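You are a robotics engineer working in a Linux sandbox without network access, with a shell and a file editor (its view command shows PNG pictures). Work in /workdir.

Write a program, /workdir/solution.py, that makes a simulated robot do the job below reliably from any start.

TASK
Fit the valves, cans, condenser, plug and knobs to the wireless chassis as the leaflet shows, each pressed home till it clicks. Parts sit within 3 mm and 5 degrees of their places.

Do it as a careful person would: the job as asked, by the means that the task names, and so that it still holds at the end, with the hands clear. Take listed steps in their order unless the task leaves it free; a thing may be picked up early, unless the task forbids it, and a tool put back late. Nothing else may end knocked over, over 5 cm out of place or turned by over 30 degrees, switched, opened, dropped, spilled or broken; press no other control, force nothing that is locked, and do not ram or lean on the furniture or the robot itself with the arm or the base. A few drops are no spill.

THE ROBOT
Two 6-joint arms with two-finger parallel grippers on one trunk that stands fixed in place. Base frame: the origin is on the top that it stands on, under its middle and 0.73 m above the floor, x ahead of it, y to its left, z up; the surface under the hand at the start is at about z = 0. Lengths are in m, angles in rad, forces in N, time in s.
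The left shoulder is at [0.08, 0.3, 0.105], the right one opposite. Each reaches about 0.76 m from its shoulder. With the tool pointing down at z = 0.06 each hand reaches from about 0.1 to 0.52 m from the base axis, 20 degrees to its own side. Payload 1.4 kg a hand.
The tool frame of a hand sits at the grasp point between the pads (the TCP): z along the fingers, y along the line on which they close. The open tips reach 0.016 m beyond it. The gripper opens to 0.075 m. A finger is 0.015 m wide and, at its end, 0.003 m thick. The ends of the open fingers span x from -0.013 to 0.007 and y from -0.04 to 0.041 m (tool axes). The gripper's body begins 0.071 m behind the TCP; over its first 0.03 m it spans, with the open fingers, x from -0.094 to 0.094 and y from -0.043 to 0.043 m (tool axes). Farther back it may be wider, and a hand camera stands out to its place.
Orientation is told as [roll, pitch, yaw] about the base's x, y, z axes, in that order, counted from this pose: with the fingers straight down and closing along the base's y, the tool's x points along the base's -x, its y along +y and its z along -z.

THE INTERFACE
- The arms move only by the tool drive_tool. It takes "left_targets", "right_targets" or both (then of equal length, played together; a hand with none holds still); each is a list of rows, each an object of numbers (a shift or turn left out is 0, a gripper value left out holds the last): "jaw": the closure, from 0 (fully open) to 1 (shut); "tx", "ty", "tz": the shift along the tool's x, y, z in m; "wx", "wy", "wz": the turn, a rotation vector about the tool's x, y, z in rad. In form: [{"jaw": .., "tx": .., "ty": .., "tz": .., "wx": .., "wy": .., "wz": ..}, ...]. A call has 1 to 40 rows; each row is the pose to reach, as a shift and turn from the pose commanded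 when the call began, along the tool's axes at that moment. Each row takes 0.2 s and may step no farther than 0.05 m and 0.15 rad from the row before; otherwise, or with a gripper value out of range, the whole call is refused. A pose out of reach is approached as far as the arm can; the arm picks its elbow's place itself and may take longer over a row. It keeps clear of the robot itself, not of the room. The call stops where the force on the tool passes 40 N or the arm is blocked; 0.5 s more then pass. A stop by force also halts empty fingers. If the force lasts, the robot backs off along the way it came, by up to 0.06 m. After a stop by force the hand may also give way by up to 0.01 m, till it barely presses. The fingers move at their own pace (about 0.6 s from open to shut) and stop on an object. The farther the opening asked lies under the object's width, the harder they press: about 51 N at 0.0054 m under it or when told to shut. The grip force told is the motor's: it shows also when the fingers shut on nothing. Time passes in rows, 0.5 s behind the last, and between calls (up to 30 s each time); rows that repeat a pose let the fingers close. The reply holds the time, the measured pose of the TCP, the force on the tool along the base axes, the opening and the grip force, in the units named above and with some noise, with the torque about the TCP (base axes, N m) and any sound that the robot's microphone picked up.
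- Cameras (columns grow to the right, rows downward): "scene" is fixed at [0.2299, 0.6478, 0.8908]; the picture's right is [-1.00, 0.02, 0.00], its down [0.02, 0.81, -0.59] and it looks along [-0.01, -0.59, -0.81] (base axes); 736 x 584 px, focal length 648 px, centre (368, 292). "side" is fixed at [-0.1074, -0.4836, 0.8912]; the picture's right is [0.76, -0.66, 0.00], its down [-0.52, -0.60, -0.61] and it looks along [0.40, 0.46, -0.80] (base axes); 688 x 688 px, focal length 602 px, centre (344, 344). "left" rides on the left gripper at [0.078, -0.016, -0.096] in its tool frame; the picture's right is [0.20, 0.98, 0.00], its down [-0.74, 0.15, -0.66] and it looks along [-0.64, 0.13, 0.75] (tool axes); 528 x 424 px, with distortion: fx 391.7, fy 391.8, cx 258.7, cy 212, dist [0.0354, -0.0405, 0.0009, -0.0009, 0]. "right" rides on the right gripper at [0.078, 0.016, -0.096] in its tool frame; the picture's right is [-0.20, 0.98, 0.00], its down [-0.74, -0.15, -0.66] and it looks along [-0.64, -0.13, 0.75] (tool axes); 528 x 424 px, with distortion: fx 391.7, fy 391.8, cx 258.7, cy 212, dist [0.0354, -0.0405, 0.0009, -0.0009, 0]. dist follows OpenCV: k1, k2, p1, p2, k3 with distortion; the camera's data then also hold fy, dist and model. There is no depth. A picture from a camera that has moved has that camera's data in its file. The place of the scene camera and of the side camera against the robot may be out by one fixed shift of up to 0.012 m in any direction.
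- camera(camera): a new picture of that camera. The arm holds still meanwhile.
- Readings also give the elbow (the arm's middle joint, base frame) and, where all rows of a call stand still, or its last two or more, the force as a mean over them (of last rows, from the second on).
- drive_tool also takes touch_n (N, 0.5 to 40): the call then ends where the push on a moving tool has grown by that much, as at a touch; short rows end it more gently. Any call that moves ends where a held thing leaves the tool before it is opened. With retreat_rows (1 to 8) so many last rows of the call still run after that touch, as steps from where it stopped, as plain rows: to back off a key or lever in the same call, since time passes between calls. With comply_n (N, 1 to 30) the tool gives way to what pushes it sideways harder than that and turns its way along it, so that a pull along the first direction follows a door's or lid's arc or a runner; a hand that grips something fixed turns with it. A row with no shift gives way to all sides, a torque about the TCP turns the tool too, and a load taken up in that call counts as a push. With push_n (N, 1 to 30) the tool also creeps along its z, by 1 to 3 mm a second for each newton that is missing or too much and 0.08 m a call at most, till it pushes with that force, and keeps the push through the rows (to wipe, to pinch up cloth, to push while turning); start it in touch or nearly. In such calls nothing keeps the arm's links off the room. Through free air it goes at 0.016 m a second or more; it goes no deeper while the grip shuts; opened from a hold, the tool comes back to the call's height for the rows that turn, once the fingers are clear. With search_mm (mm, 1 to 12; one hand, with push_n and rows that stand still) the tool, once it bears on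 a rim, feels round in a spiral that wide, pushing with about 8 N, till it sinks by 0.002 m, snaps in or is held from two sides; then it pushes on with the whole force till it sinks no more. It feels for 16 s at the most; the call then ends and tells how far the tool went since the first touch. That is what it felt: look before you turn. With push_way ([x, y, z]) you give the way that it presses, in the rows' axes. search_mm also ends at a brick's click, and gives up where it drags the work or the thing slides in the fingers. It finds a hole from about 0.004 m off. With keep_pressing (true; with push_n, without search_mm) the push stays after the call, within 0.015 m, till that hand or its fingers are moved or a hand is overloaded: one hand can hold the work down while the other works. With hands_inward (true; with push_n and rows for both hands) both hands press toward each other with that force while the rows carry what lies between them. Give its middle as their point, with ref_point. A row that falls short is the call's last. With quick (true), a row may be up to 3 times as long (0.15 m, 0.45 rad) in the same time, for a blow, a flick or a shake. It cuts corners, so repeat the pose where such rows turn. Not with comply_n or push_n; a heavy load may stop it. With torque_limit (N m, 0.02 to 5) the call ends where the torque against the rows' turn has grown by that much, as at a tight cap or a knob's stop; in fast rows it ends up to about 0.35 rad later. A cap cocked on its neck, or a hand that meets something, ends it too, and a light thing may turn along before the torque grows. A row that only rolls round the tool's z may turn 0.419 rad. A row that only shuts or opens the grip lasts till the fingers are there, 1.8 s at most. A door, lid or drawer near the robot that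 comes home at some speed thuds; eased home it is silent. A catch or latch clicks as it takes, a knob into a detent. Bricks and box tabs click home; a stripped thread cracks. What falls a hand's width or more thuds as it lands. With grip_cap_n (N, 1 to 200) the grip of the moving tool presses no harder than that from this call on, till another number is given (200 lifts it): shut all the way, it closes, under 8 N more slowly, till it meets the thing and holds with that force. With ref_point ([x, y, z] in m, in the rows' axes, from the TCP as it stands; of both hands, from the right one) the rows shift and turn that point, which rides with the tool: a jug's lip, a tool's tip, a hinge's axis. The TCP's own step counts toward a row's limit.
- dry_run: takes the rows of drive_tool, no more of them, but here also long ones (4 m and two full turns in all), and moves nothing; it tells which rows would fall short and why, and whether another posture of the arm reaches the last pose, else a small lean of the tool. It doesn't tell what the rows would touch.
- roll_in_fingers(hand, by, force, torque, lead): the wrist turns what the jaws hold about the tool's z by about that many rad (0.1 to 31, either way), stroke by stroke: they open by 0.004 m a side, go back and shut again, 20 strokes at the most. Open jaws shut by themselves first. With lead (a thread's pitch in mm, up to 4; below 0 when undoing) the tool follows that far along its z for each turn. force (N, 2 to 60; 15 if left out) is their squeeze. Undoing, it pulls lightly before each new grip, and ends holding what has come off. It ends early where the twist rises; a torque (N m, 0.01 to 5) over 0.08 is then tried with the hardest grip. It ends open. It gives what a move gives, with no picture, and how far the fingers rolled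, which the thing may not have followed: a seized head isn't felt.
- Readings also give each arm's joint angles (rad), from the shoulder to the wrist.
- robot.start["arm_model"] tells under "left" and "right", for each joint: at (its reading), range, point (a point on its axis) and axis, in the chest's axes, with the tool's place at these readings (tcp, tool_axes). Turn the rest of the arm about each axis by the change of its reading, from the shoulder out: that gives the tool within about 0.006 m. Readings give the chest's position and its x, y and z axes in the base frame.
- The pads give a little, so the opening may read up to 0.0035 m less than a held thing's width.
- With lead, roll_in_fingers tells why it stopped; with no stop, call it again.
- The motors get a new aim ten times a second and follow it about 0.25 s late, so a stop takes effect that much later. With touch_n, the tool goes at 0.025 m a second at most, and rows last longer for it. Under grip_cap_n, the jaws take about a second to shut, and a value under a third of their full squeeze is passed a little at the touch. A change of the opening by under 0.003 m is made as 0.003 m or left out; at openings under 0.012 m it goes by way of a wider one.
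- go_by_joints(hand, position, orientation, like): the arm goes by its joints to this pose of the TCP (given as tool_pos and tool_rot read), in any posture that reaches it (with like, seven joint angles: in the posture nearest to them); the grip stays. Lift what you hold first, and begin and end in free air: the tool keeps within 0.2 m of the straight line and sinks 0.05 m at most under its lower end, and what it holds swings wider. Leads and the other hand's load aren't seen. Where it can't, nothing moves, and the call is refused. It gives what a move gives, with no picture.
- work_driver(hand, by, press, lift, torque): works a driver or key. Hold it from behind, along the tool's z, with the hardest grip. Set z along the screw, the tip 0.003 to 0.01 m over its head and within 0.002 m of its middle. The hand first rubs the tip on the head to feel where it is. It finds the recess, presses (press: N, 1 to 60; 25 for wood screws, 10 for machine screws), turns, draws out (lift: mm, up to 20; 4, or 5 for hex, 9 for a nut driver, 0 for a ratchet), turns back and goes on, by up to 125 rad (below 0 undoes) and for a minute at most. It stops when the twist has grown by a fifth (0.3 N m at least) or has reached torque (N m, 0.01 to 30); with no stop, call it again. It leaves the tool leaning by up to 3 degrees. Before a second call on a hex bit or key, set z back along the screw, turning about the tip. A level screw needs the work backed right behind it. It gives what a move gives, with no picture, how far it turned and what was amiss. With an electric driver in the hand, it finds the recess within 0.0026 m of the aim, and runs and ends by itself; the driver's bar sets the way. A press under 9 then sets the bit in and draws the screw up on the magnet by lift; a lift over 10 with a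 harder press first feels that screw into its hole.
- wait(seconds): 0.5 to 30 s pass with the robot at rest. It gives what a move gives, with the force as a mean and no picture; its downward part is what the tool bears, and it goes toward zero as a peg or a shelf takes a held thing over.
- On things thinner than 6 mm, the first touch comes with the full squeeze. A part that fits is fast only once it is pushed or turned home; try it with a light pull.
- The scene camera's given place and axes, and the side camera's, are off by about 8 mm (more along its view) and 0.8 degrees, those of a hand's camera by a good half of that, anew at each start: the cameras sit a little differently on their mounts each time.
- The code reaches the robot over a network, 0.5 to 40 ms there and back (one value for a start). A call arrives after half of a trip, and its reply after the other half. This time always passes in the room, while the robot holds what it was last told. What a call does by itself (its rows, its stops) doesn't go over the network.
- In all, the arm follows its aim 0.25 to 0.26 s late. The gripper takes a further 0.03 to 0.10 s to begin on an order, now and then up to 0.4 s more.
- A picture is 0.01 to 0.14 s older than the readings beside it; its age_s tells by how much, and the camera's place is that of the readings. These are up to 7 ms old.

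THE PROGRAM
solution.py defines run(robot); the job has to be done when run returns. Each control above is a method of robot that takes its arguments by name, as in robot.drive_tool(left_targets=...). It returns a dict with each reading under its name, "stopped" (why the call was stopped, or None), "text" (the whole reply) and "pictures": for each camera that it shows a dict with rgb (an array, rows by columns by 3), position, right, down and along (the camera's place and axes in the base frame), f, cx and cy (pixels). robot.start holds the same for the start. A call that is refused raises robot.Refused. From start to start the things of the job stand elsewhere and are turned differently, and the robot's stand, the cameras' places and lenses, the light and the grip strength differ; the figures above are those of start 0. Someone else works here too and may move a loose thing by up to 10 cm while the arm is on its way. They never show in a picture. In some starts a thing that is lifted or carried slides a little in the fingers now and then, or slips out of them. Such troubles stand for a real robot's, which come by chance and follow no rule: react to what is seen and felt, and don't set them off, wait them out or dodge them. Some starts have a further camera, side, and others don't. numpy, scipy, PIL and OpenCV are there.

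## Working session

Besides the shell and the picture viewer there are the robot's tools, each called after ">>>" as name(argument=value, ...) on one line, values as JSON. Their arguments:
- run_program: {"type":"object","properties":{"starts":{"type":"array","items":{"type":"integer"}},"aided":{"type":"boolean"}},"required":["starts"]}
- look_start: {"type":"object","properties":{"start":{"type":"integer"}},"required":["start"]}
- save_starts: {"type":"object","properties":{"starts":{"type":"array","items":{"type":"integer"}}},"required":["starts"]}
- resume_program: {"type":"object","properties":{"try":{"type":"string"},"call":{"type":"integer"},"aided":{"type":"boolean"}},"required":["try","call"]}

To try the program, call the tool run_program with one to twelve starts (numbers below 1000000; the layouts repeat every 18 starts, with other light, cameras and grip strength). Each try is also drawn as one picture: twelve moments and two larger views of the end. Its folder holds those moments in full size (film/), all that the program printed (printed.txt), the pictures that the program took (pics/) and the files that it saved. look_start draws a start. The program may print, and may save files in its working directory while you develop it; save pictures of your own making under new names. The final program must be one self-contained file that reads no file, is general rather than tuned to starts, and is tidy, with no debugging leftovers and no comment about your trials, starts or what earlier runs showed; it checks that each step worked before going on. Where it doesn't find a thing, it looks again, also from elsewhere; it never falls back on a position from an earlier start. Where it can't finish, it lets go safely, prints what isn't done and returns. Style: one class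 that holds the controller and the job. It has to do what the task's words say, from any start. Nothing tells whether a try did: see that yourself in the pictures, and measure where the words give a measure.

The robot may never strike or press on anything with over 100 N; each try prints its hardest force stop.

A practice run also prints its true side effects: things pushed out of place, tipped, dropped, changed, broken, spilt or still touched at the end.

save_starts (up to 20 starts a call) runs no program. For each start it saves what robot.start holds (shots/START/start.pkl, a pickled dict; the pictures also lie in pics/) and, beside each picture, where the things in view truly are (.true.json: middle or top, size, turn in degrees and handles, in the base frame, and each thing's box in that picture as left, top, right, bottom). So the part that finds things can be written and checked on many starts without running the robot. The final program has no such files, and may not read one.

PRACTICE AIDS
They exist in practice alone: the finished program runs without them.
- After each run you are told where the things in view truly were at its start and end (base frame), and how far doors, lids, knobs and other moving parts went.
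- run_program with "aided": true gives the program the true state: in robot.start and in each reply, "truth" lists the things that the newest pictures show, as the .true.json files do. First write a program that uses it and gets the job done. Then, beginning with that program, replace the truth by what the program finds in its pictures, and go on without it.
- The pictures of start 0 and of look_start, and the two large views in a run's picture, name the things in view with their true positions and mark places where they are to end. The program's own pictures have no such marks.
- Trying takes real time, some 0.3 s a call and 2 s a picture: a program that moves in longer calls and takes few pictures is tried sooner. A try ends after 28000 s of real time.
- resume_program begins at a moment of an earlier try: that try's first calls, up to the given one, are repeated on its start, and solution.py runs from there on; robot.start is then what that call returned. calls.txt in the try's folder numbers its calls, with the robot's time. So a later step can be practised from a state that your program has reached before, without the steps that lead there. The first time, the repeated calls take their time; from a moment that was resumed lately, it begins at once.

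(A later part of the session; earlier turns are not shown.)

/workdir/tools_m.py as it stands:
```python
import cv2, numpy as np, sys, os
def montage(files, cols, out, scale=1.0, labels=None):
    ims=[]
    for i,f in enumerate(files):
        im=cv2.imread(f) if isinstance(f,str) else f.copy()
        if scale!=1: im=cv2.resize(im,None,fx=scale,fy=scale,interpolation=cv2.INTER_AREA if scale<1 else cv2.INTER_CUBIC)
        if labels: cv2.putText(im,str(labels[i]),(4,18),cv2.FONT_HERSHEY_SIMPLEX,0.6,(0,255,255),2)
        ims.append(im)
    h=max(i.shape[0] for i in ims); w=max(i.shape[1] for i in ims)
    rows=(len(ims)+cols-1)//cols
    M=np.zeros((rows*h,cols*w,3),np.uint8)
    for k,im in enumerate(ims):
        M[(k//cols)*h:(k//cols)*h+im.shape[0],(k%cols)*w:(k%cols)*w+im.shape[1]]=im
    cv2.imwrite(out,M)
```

View /workdir/tmp/m0.png

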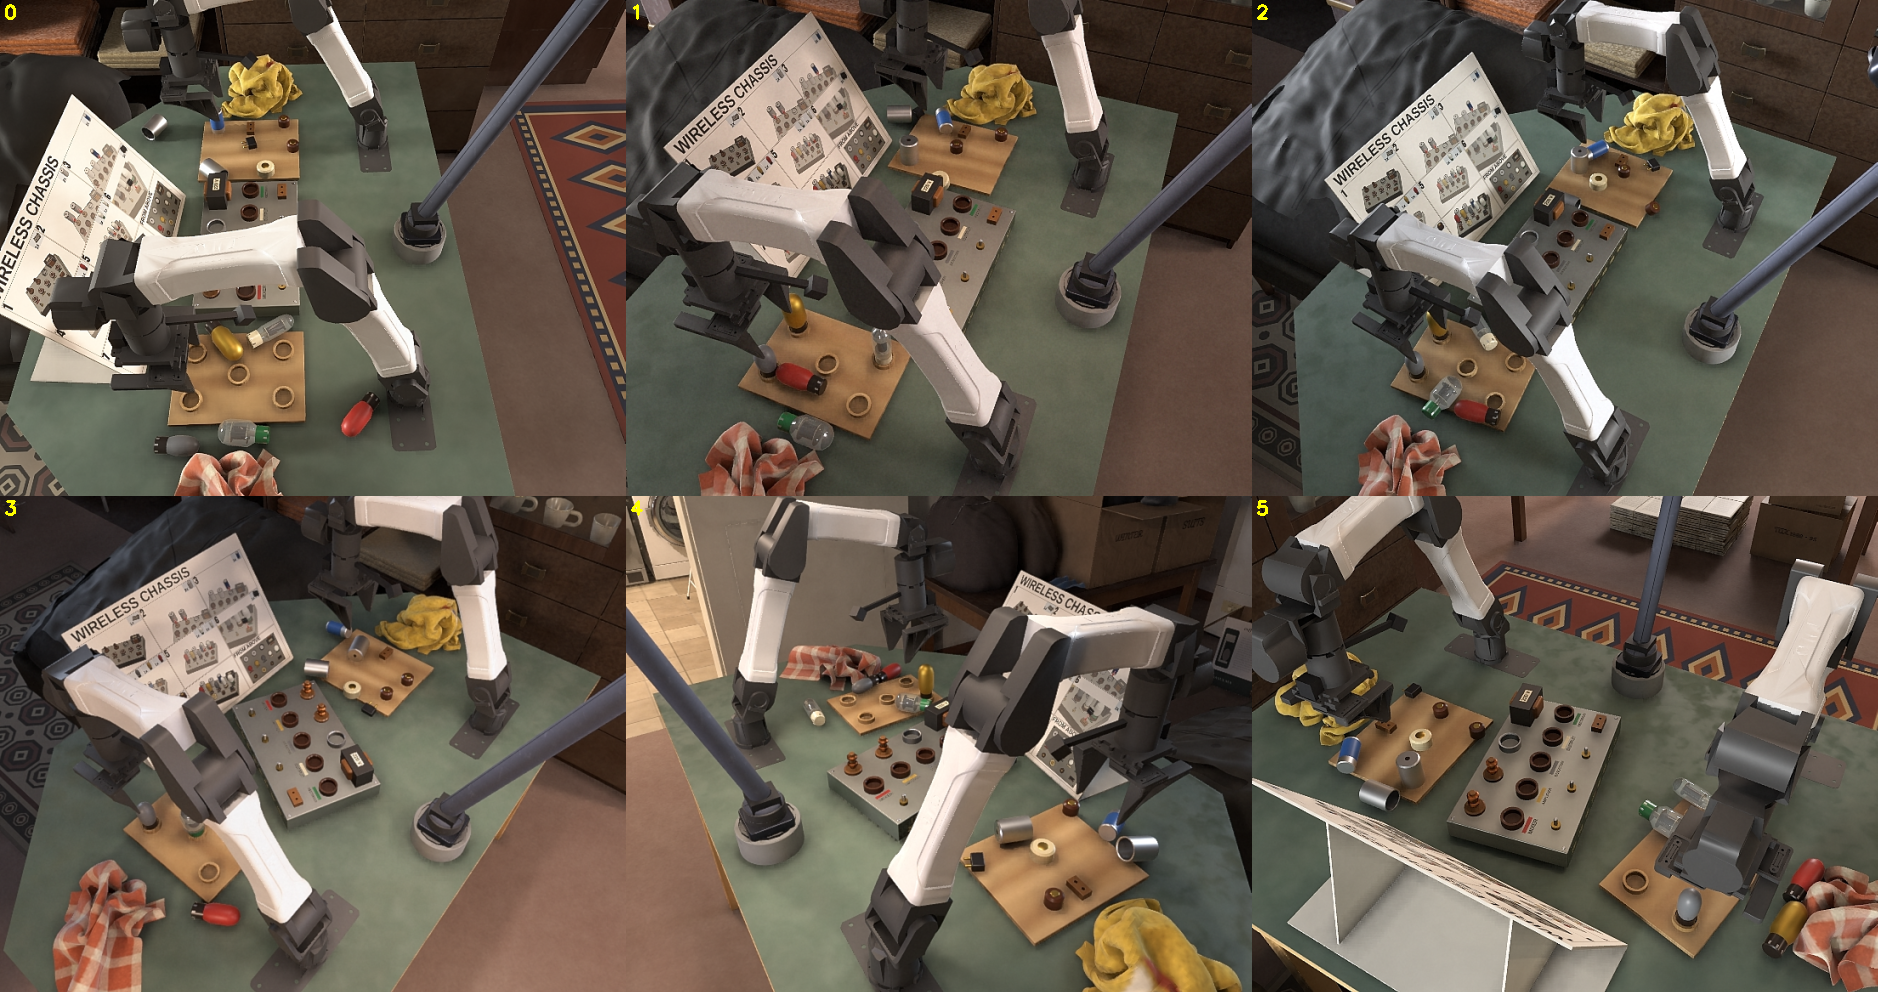

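View /workdir/tmp/m1.png

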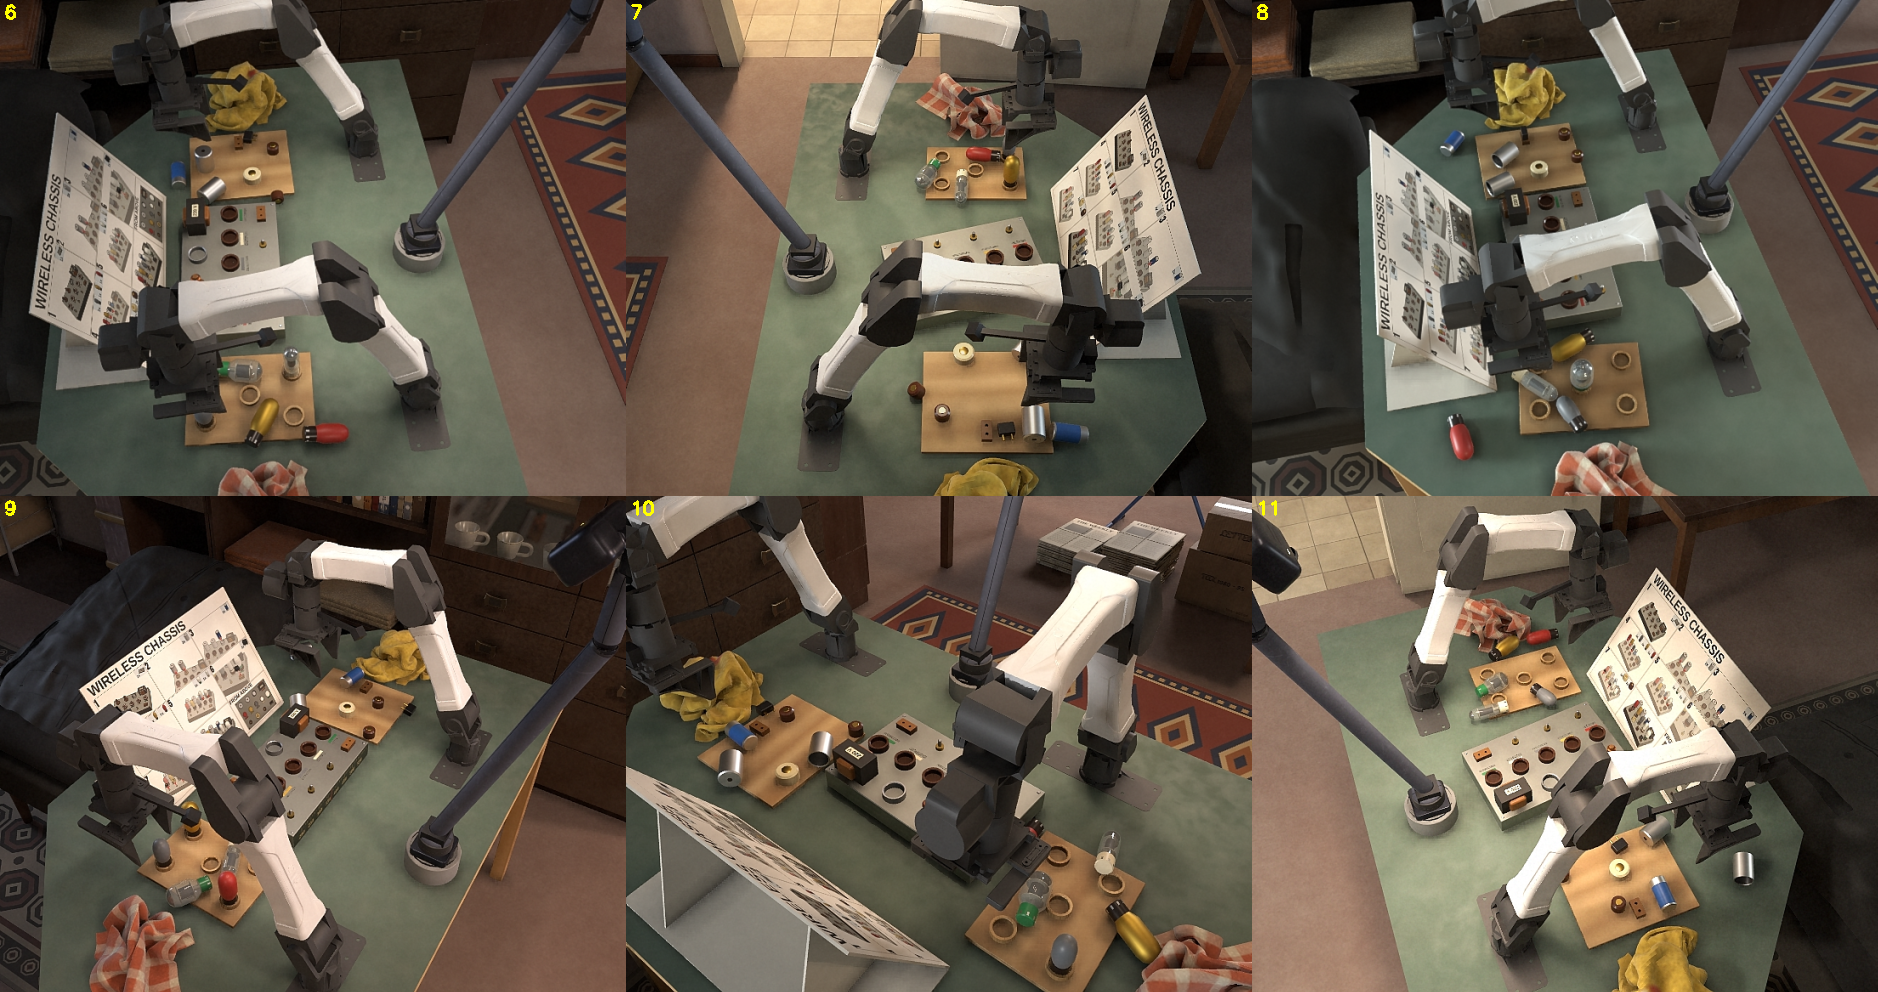

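View /workdir/tmp/m2.png

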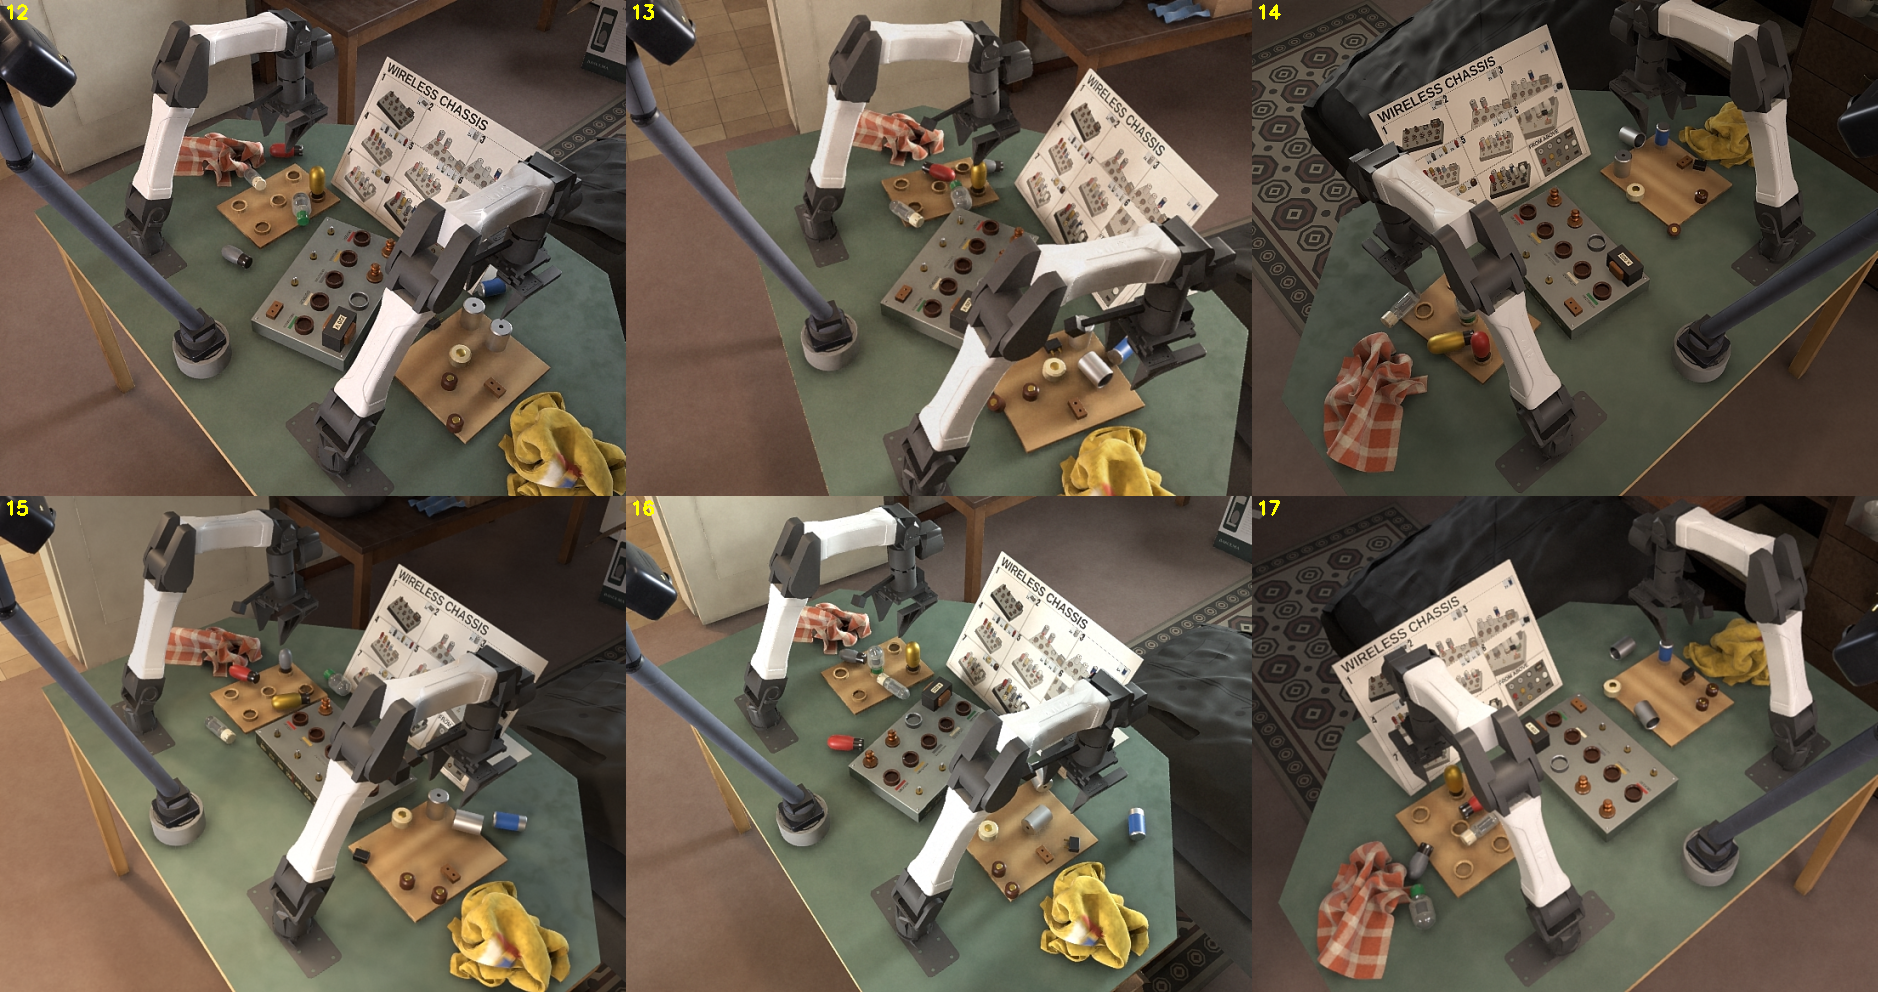

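>>> look_start(start=3)

```text
time_s: 0.0
left_tool_pos: [0.3981, 0.2935, 0.1174]
left_tool_rot: [-0.012, 0.005, 0.003]
left_force: [-0.3, -1.2, 0.8]
left_wrist_torque: [0.03, 0.0, 0.01]
left_opening: 0.075
left_finger_force: 0.0
left_joint angles: [0.01, 0.435, 0.0, 1.325, 1.388, 1.559, 0.016]
left_elbow: [0.191, 0.2989, 0.3441]
right_tool_pos: [0.3978, -0.2937, 0.1251]
right_tool_rot: [0.012, 0.01, -0.005]
right_force: [0.1, 0.4, -0.3]
right_wrist_torque: [0.0, 0.03, 0.01]
right_opening: 0.075
right_finger_force: 0.0
right_joint angles: [0.01, 0.443, 0.0, 1.285, 1.426, 1.559, 0.016]
right_elbow: [0.193, -0.299, 0.3439]
chest position: [0.0, 0.0001, 0.1052]
chest axes: [[1.0, 0.0, 0.0], [0.0, 1.0, 0.0], [0.0, 0.0, 1.0]]
pictures: runs/002_start3/pics/000_scene.png, runs/002_start3/pics/000_right.png, runs/002_start3/pics/000_left.png, runs/002_start3/pics/000_side.png
```

```bash
cd /workdir; cat > kin0.py <<'EOF'
import numpy as np
from scipy.spatial.transform import Rotation as Rot
R0=np.diag([-1.,1.,-1.])
def rpy2R(rpy): return Rot.from_euler('xyz',rpy).as_matrix()@R0
def R2rpy(R): return Rot.from_matrix(R@R0.T).as_euler('xyz')
class Arm:
    def __init__(s,m,chest):
        idx=[0,1,3,4,5,6]
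        s.q0=np.array(m['at'])[idx]; s.rng=np.array(m['range'])[idx]
        s.P=np.array(m['point'])[idx]+chest; s.A=np.array(m['axis'])[idx]; s.A/=np.linalg.norm(s.A,axis=1)[:,None]
        s.tcp=np.array(m['tcp'])+chest; s.R=Rot.from_matrix(np.array(m['tool_axes']).T).as_matrix()
    def fk(s,q):
        R=np.eye(3); t=np.zeros(3); P=[];A=[]
        for i in range(6):
            P.append(R@s.P[i]+t); A.append(R@s.A[i])
            Ri=Rot.from_rotvec(s.A[i]*(q[i]-s.q0[i])).as_matrix()
            t=t+R@(s.P[i]-Ri@s.P[i]); R=R@Ri
        return R@s.tcp+t,R@s.R,np.array(P),np.array(A)
    def ik(s,p,R,q=None):
        q=s.q0.copy() if q is None else q.copy()
        for it in range(100):
            pp,RR,P,A=s.fk(q)
            e=np.r_[p-pp,0.3*Rot.from_matrix(R@RR.T).as_rotvec()]
            if np.linalg.norm(e)<1e-5: return q,True
            J=np.vstack([np.cross(A,pp-P).T,0.3*A.T])
            dq=np.linalg.solve(J.T@J+1e-5*np.eye(6),J.T@e)
            q=np.clip(q+dq*min(1,0.4/np.abs(dq).max()),s.rng[:,0],s.rng[:,1])
        return q,False
EOF
cat > tmp/t1.py <<'EOF'
import sys; sys.path.insert(0,'/workdir')
from kin0 import *
import pickle
np.set_printoptions(precision=3,suppress=True)
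d=pickle.load(open('/workdir/shots/0/start.pkl','rb'))
def ray(p,u,v):
    r=p['along']+p['right']*(u-p['cx'])/p['f']+p['down']*(v-p['cy'])/p['f']; return p['position'],r/np.linalg.norm(r)
def tri(*rs):
    A=sum(np.eye(3)-np.outer(d,d) for o,d in rs); b=sum((np.eye(3)-np.outer(d,d))@o for o,d in rs); return np.linalg.solve(A,b)
S=d['pictures']['side'];C=d['pictures']['scene']
print('top right',tri(ray(S,552,215),ray(C,85,113)))
print('top left',tri(ray(S,383,97),ray(C,-5,368)))
o,r=ray(S,322,232); print('bl',o-r*o[2]/r[2])
o,r=ray(C,222,228); print('br',o-r*o[2]/r[2])
a=Arm(d['arm_model']['left'],np.array(d['chest position']))
print(a.fk(np.array([0,0,np.pi/2,np.pi/2,np.pi/2,0])))
for pitch in [0,-0.2,-0.4,-0.8,0.3]:
  print('pitch',pitch)
  for x in [0.15,0.2,0.25,0.3,0.35,0.4,0.45,0.5,0.55,0.6,0.65]:
    zs=[z for z in np.arange(0,0.4,0.01) if a.ik(np.array([x,0.3,z]),rpy2R([0,pitch,0]))[1]]
    print(' ',x,(round(min(zs),2),round(max(zs),2)) if zs else None,end=';')
  print()
EOF
python3 tmp/t1.py | sed 's/np.float64//g'
```

```text
top right [ 0.629 -0.142  0.262]
top left [0.645 0.28  0.258]
bl [0.502 0.293 0.   ]
br [ 0.479 -0.148  0.   ]
(array([0.281, 0.3  , 0.189]), array([[-1.,  0., -0.],
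       [ 0.,  1., -0.],
       [ 0., -0., -1.]]), array([[0.06 , 0.3  , 0.064],
       [0.08 , 0.3  , 0.105],
       [0.08 , 0.3  , 0.369],
       [0.325, 0.3  , 0.429],
       [0.364, 0.3  , 0.355],
       [0.325, 0.3  , 0.32 ]]), array([[ 0.,  0., -1.],
       [ 0.,  1.,  0.],
       [ 0.,  1., -0.],
       [ 0.,  1., -0.],
       [ 1., -0., -0.],
       [ 0.,  0.,  1.]]))
pitch 0
  0.15 ((0.0), (0.14));  0.2 ((0.0), (0.16));  0.25 ((0.0), (0.17));  0.3 ((0.0), (0.17));  0.35 ((0.0), (0.17));  0.4 ((0.0), (0.15));  0.45 ((0.0), (0.12));  0.5 ((0.0), (0.06));  0.55 None;  0.6 None;  0.65 None;
pitch -0.2
  0.15 ((0.0), (0.16));  0.2 ((0.0), (0.19));  0.25 ((0.0), (0.21));  0.3 ((0.0), (0.22));  0.35 ((0.0), (0.22));  0.4 ((0.0), (0.21));  0.45 ((0.0), (0.18));  0.5 ((0.0), (0.14));  0.55 ((0.0), (0.08));  0.6 None;  0.65 None;
pitch -0.4
  0.15 ((0.0), (0.19));  0.2 ((0.0), (0.23));  0.25 ((0.0), (0.25));  0.3 ((0.0), (0.27));  0.35 ((0.0), (0.27));  0.4 ((0.0), (0.26));  0.45 ((0.0), (0.25));  0.5 ((0.0), (0.22));  0.55 ((0.0), (0.17));  0.6 ((0.0), (0.08));  0.65 None;
pitch -0.8
  0.15 ((0.08), (0.28));  0.2 ((0.0), (0.33));  0.25 ((0.0), (0.36));  0.3 ((0.0), (0.37));  0.35 ((0.0), (0.38));  0.4 ((0.0), (0.37));  0.45 ((0.0), (0.36));  0.5 ((0.0), (0.34));  0.55 ((0.0), (0.3));  0.6 ((0.0), (0.25));  0.65 ((0.0), (0.19));
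pitch 0.3
  0.15 ((0.0), (0.11));  0.2 ((0.0), (0.12));  0.25 ((0.0), (0.12));  0.3 ((0.0), (0.11));  0.35 ((0.0), (0.09));  0.4 ((0.0), (0.05));  0.45 None;  0.5 None;  0.55 None;  0.6 None;  0.65 None;
```

```bash
cd /workdir; cat kin0.py > solution.py; cat >> solution.py <<'EOF'
import os,json,time
def run(robot):
    print(os.getcwd(), os.listdir('.'), [m for m in dir(robot) if not m.startswith('_')])
    print(robot.start.keys())
    def go(h,p,rpy):
        try:
            r=robot.go_by_joints(hand=h,position=list(map(float,p)),orientation=list(map(float,rpy)))
            print(h,p,rpy,'->',r[h+'_tool_pos'],r[h+'_tool_rot'],r[h+'_force'],r['stopped'],r['time_s'])
            return r
        except robot.Refused as e: print('refused',e)
    def cam(c):
        r=robot.camera(camera=c); return r
    r=go('right',[0.35,-0.35,0.25],[0,-0.5,0]); print(r['text'])
    go('left',[0.35,0.3,0.25],[0,-0.5,0])
    r=cam('scene'); print(r['text']); print(r.keys())
    cam('side')
    for y in [0.21,0.08,-0.05]:
        go('left',[0.47,y,0.23],[0,-0.6,0]); cam('left')
        go('left',[0.43,y,0.14],[0,-0.6,0]); cam('left')
    # chassis from above
    for y in [-0.09,0.0,0.09]:
        go('left',[0.33,y,0.15],[0,0.0,0]); cam('left')
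        go('left',[0.27,y,0.12],[0,0.0,0]); cam('left')
    go('left',[0.35,0.25,0.14],[0,0.0,0]); cam('left')
    go('left',[0.35,0.37,0.10],[0,0.0,0]); cam('left')
    go('right',[0.35,-0.28,0.12],[0,0.0,0]); cam('right')
    go('right',[0.28,-0.28,0.10],[0,0.0,0]); cam('right')
    r=robot.drive_tool(right_targets=[{'jaw':1,'tz':-0.01},{'jaw':1,'tz':-0.01}]); print(r['text'], r['pictures'].keys())
EOF
```

```text
(no output)
```

>>> run_program(starts=[0], aided=true)

```text
start 0: the program ran to its end; ended at 16 s after 37 calls; force stops 0; side effects: none; picture: runs/003_start0/film.png
truly, at the start (base frame, m): wireless chassis middle [0.33, 0.005, 0.04], turned -90.0 degrees; red valve middle [0.143, 0.346, 0.016], turned 139.0 degrees; gold valve middle [0.366, 0.211, 0.027], turned 35.0 degrees; grey valve middle [0.429, 0.383, 0.015], turned 86.0 degrees; slim glass valve middle [0.286, 0.193, 0.024], turned 128.0 degrees; fat glass valve middle [0.327, 0.369, 0.02], turned 83.0 degrees; screening can middle [0.413, -0.188, 0.029], turned 137.0 degrees; screening can middle [0.563, -0.345, 0.019], turned 152.0 degrees; blue condenser middle [0.415, -0.337, 0.04], turned -90.0 degrees; brown knob middle [0.263, -0.352, 0.02], turned 45.0 degrees; cream knob middle [0.303, -0.2, 0.02], turned -92.0 degrees; brown knob middle [0.243, -0.27, 0.02], turned -9.0 degrees; black voltage plug middle [0.342, -0.284, 0.017], turned -73.0 degrees; valve board middle [0.34, 0.27, 0.01], turned -90.0 degrees; knob board middle [0.34, -0.275, 0.011], turned -90.0 degrees; checked cloth middle [0.33, 0.477, 0.022], its own corners [[0.297, 0.388, 0.001], [0.413, 0.452, 0.001], [0.427, 0.48, 0.001], [0.192, 0.529, 0.001]], 28% lying open
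truly, at the end (base frame, m): wireless chassis middle [0.33, 0.005, 0.04], turned -90.0 degrees; red valve middle [0.143, 0.346, 0.016], turned 139.0 degrees; gold valve middle [0.366, 0.211, 0.027], turned 35.0 degrees; grey valve middle [0.429, 0.383, 0.015], turned 86.0 degrees; slim glass valve middle [0.286, 0.193, 0.024], turned 128.0 degrees; fat glass valve middle [0.327, 0.369, 0.02], turned 83.0 degrees; screening can middle [0.413, -0.188, 0.029], turned 137.0 degrees; screening can middle [0.563, -0.345, 0.019], turned 152.0 degrees; blue condenser middle [0.415, -0.337, 0.04], turned -90.0 degrees; brown knob middle [0.263, -0.352, 0.02], turned 45.0 degrees; cream knob middle [0.303, -0.2, 0.02], turned -92.0 degrees; brown knob middle [0.243, -0.27, 0.02], turned -9.0 degrees; black voltage plug middle [0.342, -0.284, 0.017], turned -73.0 degrees; knob board middle [0.34, -0.275, 0.011], turned -90.0 degrees; checked cloth middle [0.33, 0.477, 0.022], its own corners [[0.297, 0.388, 0.001], [0.413, 0.452, 0.001], [0.427, 0.48, 0.001], [0.192, 0.529, 0.001]], 28% lying open; valve board middle [0.34, 0.27, 0.01], turned -90.0 degrees
.5, 0] -> [0.3455, 0.296, 0.2601] [-0.017, -0.522, 0.004] [-1.3, -1.1, 3.5] None 2.2
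taken
dict_keys(['stopped', 'text', 'taken', 'truth', 'pictures'])
left [0.47, 0.21, 0.23] [0, -0.6, 0] -> [0.4585, 0.2106, 0.2199] [0.003, -0.543, -0.043] [-5.1, 0.2, -5.2] None 3.2
left [0.43, 0.21, 0.14] [0, -0.6, 0] -> [0.4222, 0.2126, 0.1319] [0.017, -0.531, -0.019] [5.2, 0.0, 2.1] None 4.3
left [0.47, 0.08, 0.23] [0, -0.6, 0] -> [0.4735, 0.0755, 0.236] [-0.033, -0.627, -0.009] [-5.7, 4.6, -5.7] None 5.7
left [0.43, 0.08, 0.14] [0, -0.6, 0] -> [0.4242, 0.085, 0.1312] [0.037, -0.538, -0.033] [5.2, -1.6, 2.2] None 6.9
refused it found no way there; nothing moved
left [0.43, -0.05, 0.14] [0, -0.6, 0] -> [0.4295, -0.056, 0.1422] [-0.031, -0.603, -0.018] [-4.9, 7.0, -4.6] None 8.1
refused it found no way there; nothing moved
refused it found no way there; nothing moved
refused it found no way there; nothing moved
left [0.27, 0.0, 0.12] [0, 0.0, 0] -> [0.2848, -0.0003, 0.1144] [0.019, -0.056, -0.017] [3.2, -3.2, 2.7] None 9.2
left [0.33, 0.09, 0.15] [0, 0.0, 0] -> [0.334, 0.0875, 0.1385] [0.014, 0.007, 0.051] [-0.2, 1.7, -2.3] None 10.1
left [0.27, 0.09, 0.12] [0, 0.0, 0] -> [0.268, 0.0954, 0.1197] [0.031, 0.032, -0.014] [3.2, -2.4, 1.6] None 11.1
left [0.35, 0.25, 0.14] [0, 0.0, 0] -> [0.3514, 0.2474, 0.1346] [0.005, -0.005, 0.054] [-3.1, 1.1, -2.8] None 12.1
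left [0.35, 0.37, 0.1] [0, 0.0, 0] -> [0.3475, 0.3672, 0.1082] [0.005, 0.0, 0.047] [1.2, -0.3, 2.9] None 13.1
right [0.35, -0.28, 0.12] [0, 0.0, 0] -> [0.3533, -0.2789, 0.1204] [0.026, -0.01, 0.032] [0.5, 0.7, 0.4] None 14.0
right [0.28, -0.28, 0.1] [0, 0.0, 0] -> [0.2764, -0.2808, 0.1024] [0.008, 0.031, 0.005] [2.2, -0.8, -0.4] None 15.0
time_s: 15.9
left_tool_pos: [0.3508, 0.3705, 0.1068]
left_tool_rot: [0.009, -0.014, 0.009]
left_force: [-0.2, 0.0, 3.1]
left_wrist_torque: [0.01, 0.11, 0.08]
left_opening: 0.075
left_finger_force: 0.0
left_joint angles: [-0.206, 0.255, 0.0, 1.607, 1.264, 1.576, -0.197]
left_elbow: [0.145, 0.3181, 0.3599]
right_tool_pos: [0.2782, -0.2806, 0.1029]
right_tool_rot: [0.007, 0.021, 0.004]
right_force: [-1.0, -0.7, -3.5]
right_wrist_torque: [0.06, -0.03, 0.01]
right_opening: 0.0
right_finger_force: 35.9
right_joint angles: [0.068, -0.012, 0.0, 1.929, 1.244, 1.562, 0.066]
right_elbow: [0.0773, -0.2991, 0.369]
right joints allow a turn about the tool's z of: [2.094, -2.269]
chest position: [-0.0001, -0.0001, 0.105]
chest axes: [[1.0, 0.0, 0.0], [0.0, 1.0, 0.0], [0.0, 0.0, 1.0]] dict_keys([])
```

```bash
cd /workdir; ls runs/003_start0 runs/003_start0/pics; head -c 2500 runs/003_start0/printed.txt; cat runs/003_start0/calls.txt | head -8
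```

```text
runs/003_start0:
calls.txt
film
film.png
pics
printed.txt
solution.py

runs/003_start0/pics:
000_left.json
000_left.png
000_right.json
000_right.png
000_scene.json
000_scene.png
000_side.json
000_side.png
003_scene.json
003_scene.png
004_side.json
004_side.png
006_left.json
006_left.png
008_left.json
008_left.png
010_left.json
010_left.png
012_left.json
012_left.png
014_left.json
014_left.png
017_left.json
017_left.png
019_left.json
019_left.png
021_left.json
021_left.png
023_left.json
023_left.png
025_left.json
025_left.png
027_left.json
027_left.png
029_left.json
029_left.png
031_left.json
031_left.png
033_left.json
033_left.png
036_right.json
036_right.png
038_right.json
038_right.png
/workdir/runs/003_start0 ['.link', 'solution.py', 'printed.txt', 'pics'] ['Refused', 'start']
dict_keys(['stopped', 'text', 'time_s', 'left_tool_pos', 'left_tool_rot', 'left_force', 'left_wrist_torque', 'left_opening', 'left_finger_force', 'left_joint angles', 'left_elbow', 'right_tool_pos', 'right_tool_rot', 'right_force', 'right_wrist_torque', 'right_opening', 'right_finger_force', 'right_joint angles', 'right_elbow', 'chest position', 'chest axes', 'truth', 'pictures', 'arm_model'])
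right [0.35, -0.35, 0.25] [0, -0.5, 0] -> [0.343, -0.3492, 0.2592] [-0.007, -0.506, -0.025] [-0.3, 1.1, 3.4] None 1.1
time_s: 1.1
left_tool_pos: [0.3975, 0.2934, 0.117]
left_tool_rot: [-0.014, 0.003, 0.001]
left_force: [0.0, 0.1, 0.8]
left_wrist_torque: [0.04, -0.01, -0.03]
left_opening: 0.075
left_finger_force: 0.0
left_joint angles: [0.012, 0.431, 0.0, 1.33, 1.382, 1.557, 0.012]
left_elbow: [0.19, 0.298, 0.3451]
right_tool_pos: [0.343, -0.3492, 0.2592]
right_tool_rot: [-0.007, -0.506, -0.025]
right_force: [-0.3, 1.1, 3.4]
right_wrist_torque: [-0.01, 0.1, -0.06]
right_opening: 0.075
right_finger_force: 0.0
right_joint angles: [-0.192, -0.113, 0.0, 1.414, 1.34, 1.497, -0.148]
right_elbow: [0.05, -0.298, 0.367]
chest position: [-0.0001, -0.0001, 0.105]
chest axes: [[1.0, -0.0001, 0.0], [0.0001, 1.0, 0.0], [0.0, 0.0, 1.0]]
left [0.35, 0.3, 0.25] [0, -0.5, 0] -> [0.3455, 0.296, 0.2601] [-0.017, -0.522, 0.004] [-1.3, -1.1, 3.5] None 2.2
taken
dict_keys(['stopped', 'text', 'taken', 'truth', 'pictures'])
left [0.47, 0.21, 0.23] [0, -0.6, 0] -> [0.4585, 0.2106, 0.2199] [0.003, -0.543, -0.043] [-5.1, 0.2, -5.2] None 3.2
left [0.43, 0.21, 0.14] [0, -0.6, 0] -> [0.4222, 0.2126, 0.1319] [0.017, -0.531, -0.019] [5.2, 0.0, 2.1] None 4.3
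left [0.47, 0.08, 0.23] [0, -0.6, 0] -> [0.4735, 0.0755, 0.236] [-0.033, -0.627, -0.009] [-5.7, 4.6, -5.7] None 5.7
left [0.43, 0.08, 0.14] [0, -0.6, 0] -> [0.4242, 0.085, 0.1312] [0.037, -0.538, -0.033] [5.2, -1.6, 2.2] None 6.9
refused it found no way there; nothing moved
left [0.43, -0.05, 0.14] [0, -0.6, 0] -> [0.4295, -0.056, 0.1422] [-0.031, -0.603, -0.018] [-4.9, 7.0, -4.6] None 8.1
refused it found no way there; nothing moved
refused it found no way there; nothing moved
refused it found no way there; nothing moved
left [0.27, 0.0, 0.12] [0, 0.0, 0] -> [0.2848, -0.0003, 0.1144] [0.019, -0.056, -0.017] [3.2, -3.2, 2.7] None 9.2
left [0.33, 0.09, 0.15] [0, 0.0, 0] -> [0.334, 0.0875, 0.1385] [0.014, 0.007, 0.051] [-0.2, 1.7, -2.3] None 10.1
left [0.271 1.1 s go_by_joints
2 2.2 s go_by_joints
3 2.2 s camera
4 2.2 s camera
5 3.2 s go_by_joints
6 3.2 s camera
7 4.3 s go_by_joints
8 4.3 s camera
```

```bash
cd /workdir; python3 -c "
from tools_m import *
montage([f'runs/003_start0/pics/{i:03d}_left.png' for i in [6,10,14,8,12,17]],3,'tmp/m0.png',1.25)
montage([f'runs/003_start0/pics/{i}.png' for i in ['025_left','027_left','029_left','031_left','033_left','038_right']],3,'tmp/m1.png',1.25)
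"
```

```text
(no output)
```

View /workdir/tmp/m0.png

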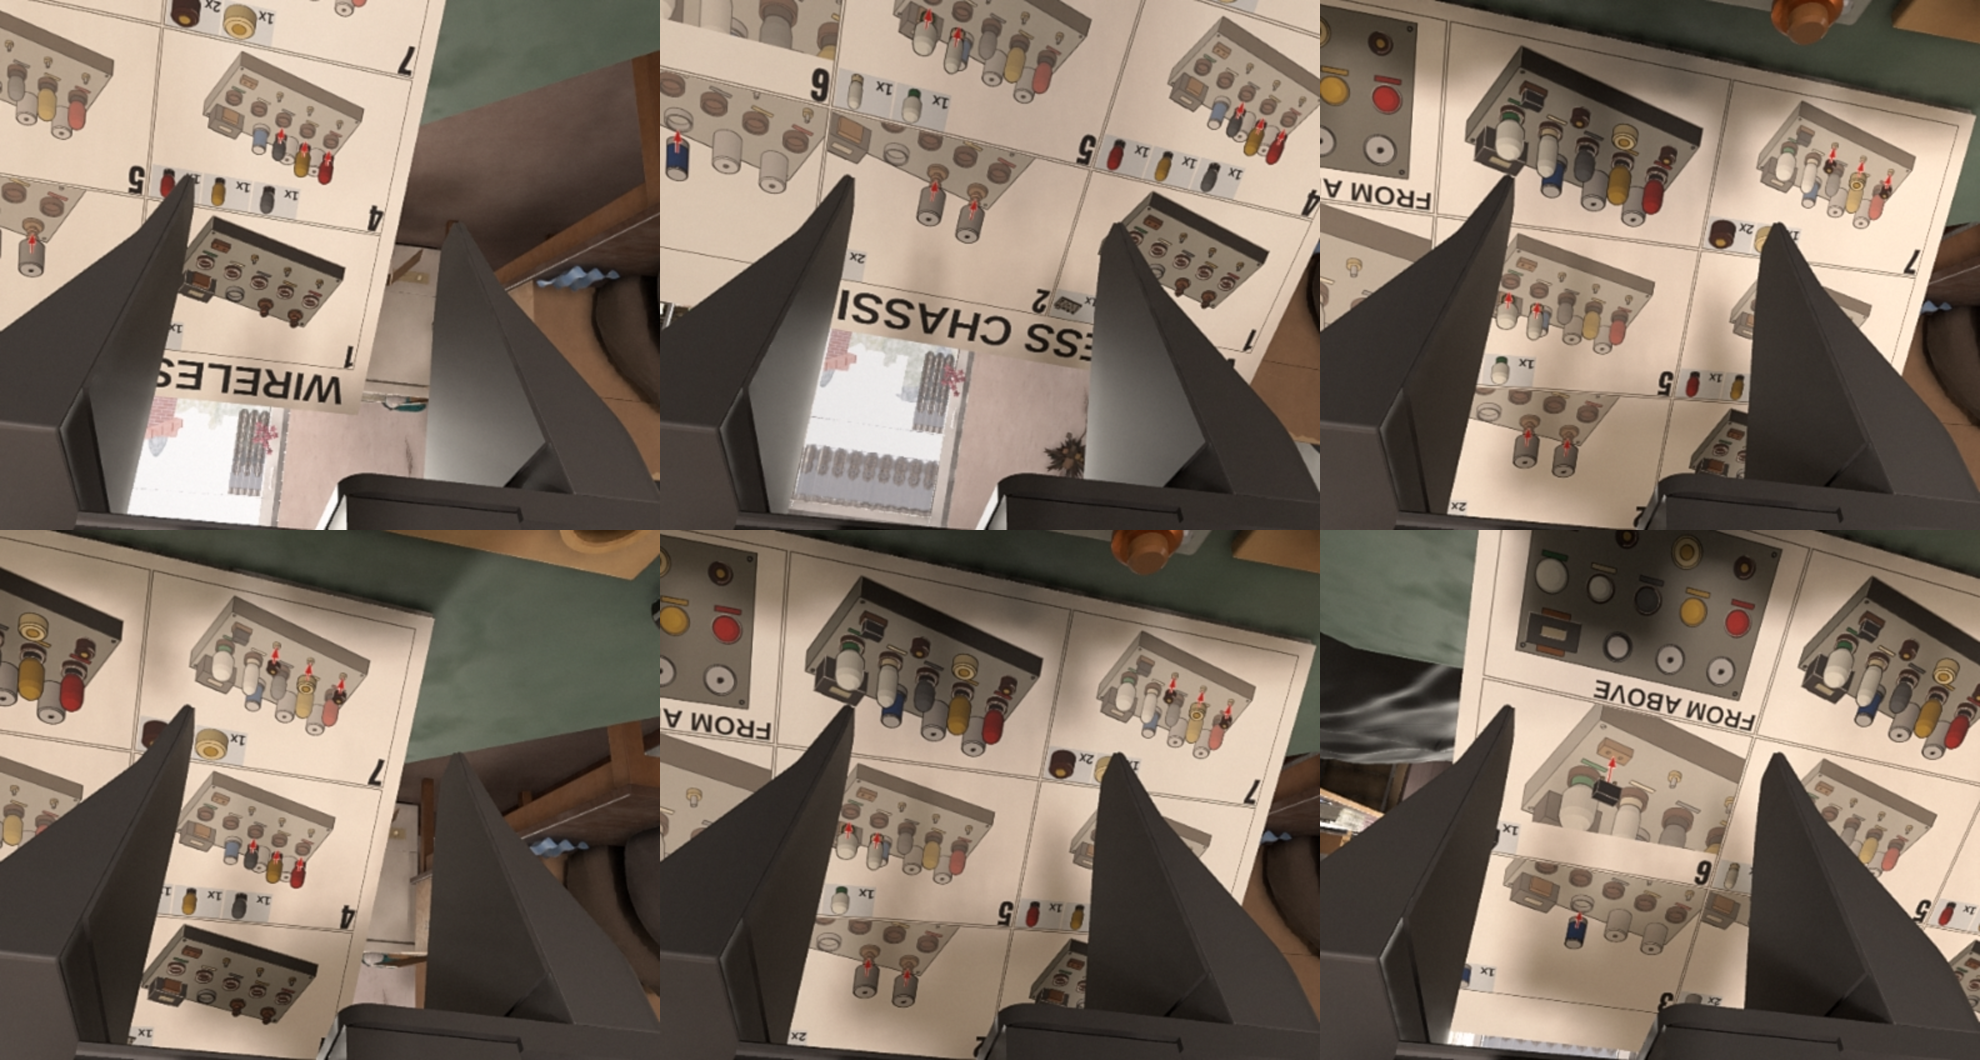

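View /workdir/tmp/m1.png

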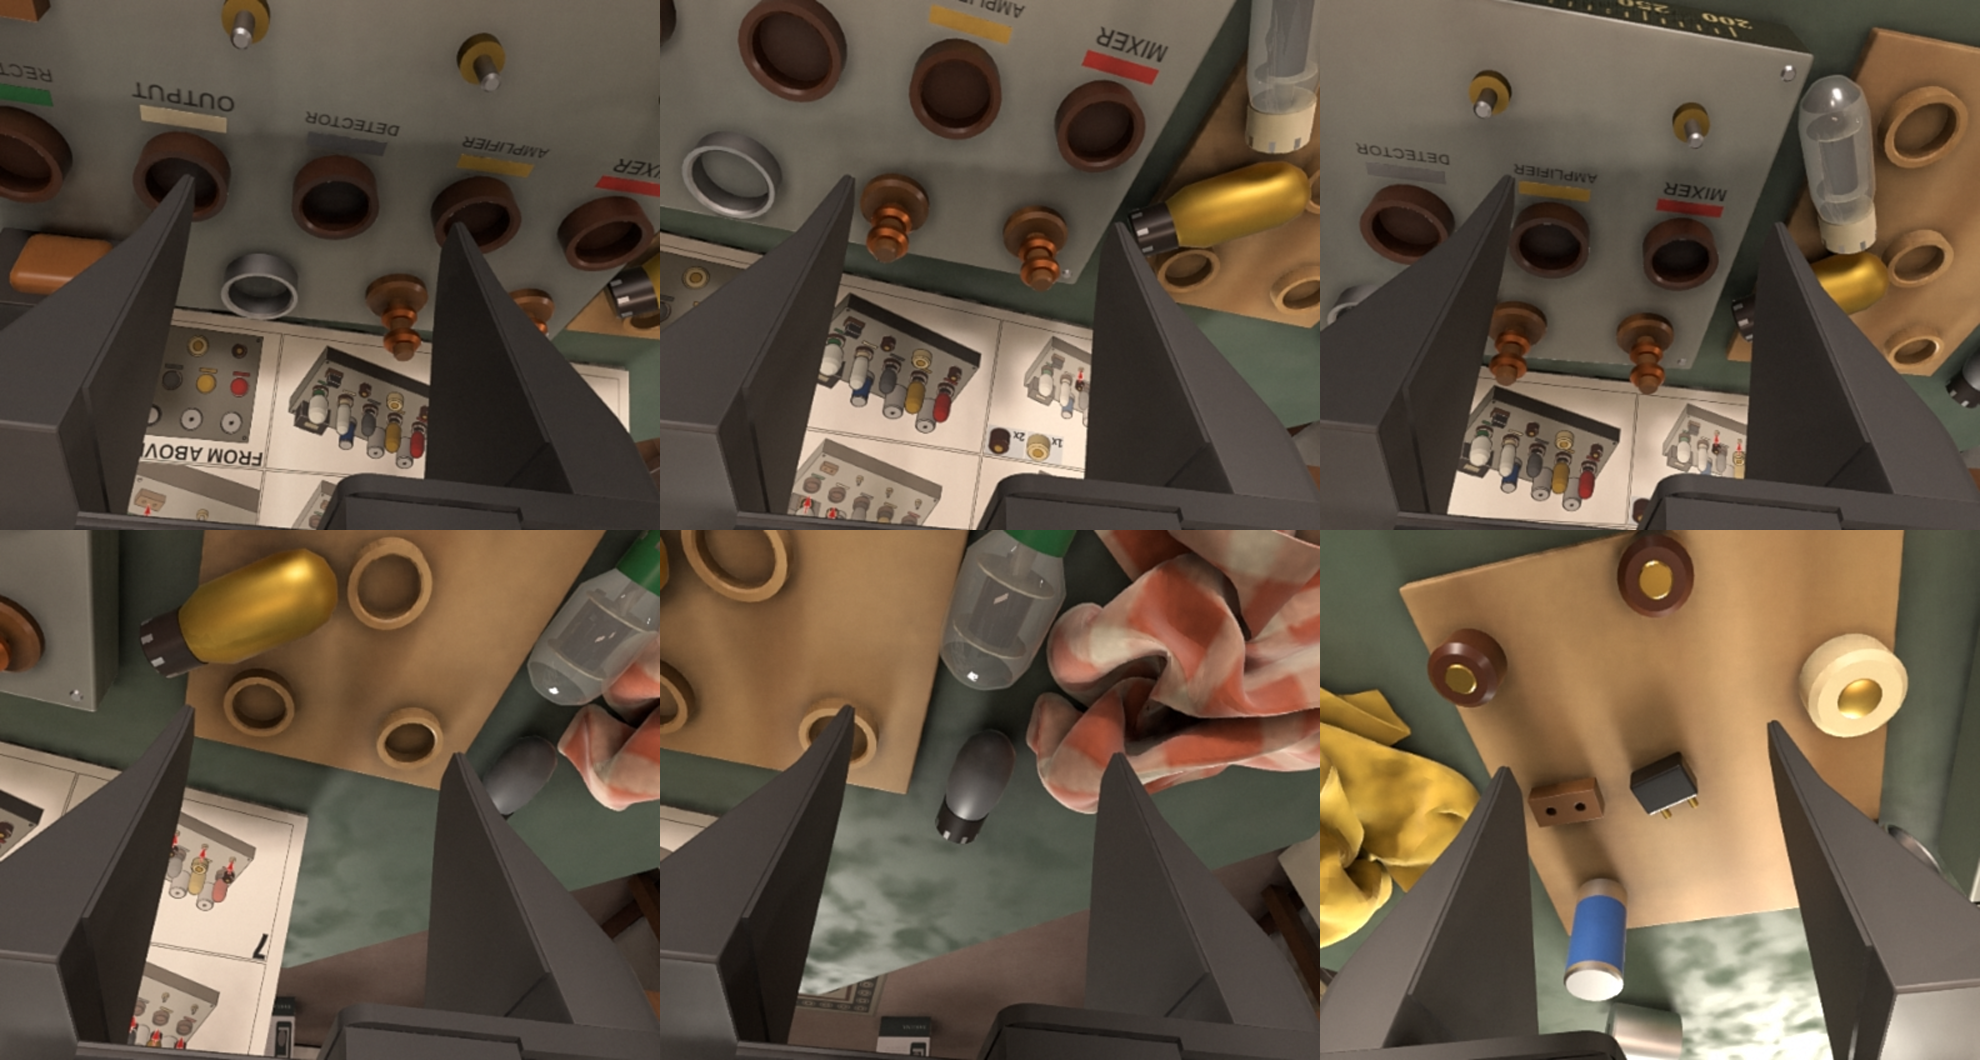

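```bash
cd /workdir
cat kin0.py > solution.py; cat >> solution.py <<'EOF'
import os,json,time,pickle
LOG=[]
def run(robot):
    st=robot.start
    arms={h:Arm(st['arm_model'][h],np.array(st['chest position'])) for h in ('left','right')}
    cmd={}
    def keep(kind,r,**kw):
        d={k:v for k,v in r.items() if k not in('pictures',)}
        if r.get('pictures'): d['pictures']={c:{k:v for k,v in p.items() if k!='rgb'} for c,p in r['pictures'].items()}
        LOG.append((kind,kw,d))
    def go(h,p,rpy):
        try:
            r=robot.go_by_joints(hand=h,position=list(map(float,p)),orientation=list(map(float,rpy)))
            cmd[h]=(np.array(p,float),rpy2R(rpy)); keep('go',r,h=h,cmd=cmd[h]); return r
        except robot.Refused as e: print('refused',h,p,rpy,e)
    def goq(h,q,n=1,hold=0):
        p,R,_,_=arms[h].fk(q); p0,Rc=cmd[h]
        t=Rc.T@(p-p0); w=Rot.from_matrix(Rc.T@R).as_rotvec()
        n=max(n,int(np.ceil(max(np.linalg.norm(t)/0.045,np.linalg.norm(w)/0.14))))
        rows=[dict(zip(['tx','ty','tz','wx','wy','wz'],map(float,np.r_[t,w]*min(1,(k+1)/n)))) for k in range(n+hold)]
        r=robot.drive_tool(**{h+'_targets':rows}); cmd[h]=(p,R); keep('drive',r,h=h,cmd=cmd[h],q=q.copy()); return r
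    def wait(h,s):
        r=robot.wait(seconds=s); keep('wait',r,h=h,cmd=cmd[h]); return r
    def cam(c):
        r=robot.camera(camera=c); keep('cam',r,c=c)
    keep('start',st)
    go('right',[0.35,-0.35,0.25],[0,-0.5,0])
    h='left'
    go(h,[0.32,0.2,0.2],[0,-0.35,-0.3])
    q=arms[h].ik(*cmd[h])[0]
    for i in range(6): wait(h,0.5)
    wait(h,3); wait(h,10)
    for j in range(6):
        stp=[0.008,0.008,0.008,0.02,0.02,0.02][j]
        for s in [1]*6+[-1]*10+[1]*4:
            q[j]+=s*stp; goq(h,q)
    rng=np.random.default_rng(0)
    for i in range(30):
        qq=q+rng.normal(size=6)*np.array([.1,.1,.1,.1,.15,.3]); qq[3]=min(qq[3],1.45)
        goq(h,qq,n=3)
        wait(h,0.5); wait(h,1.0)
    pickle.dump(LOG,open('log.pkl','wb'))
EOF
```

```text
(no output)
```

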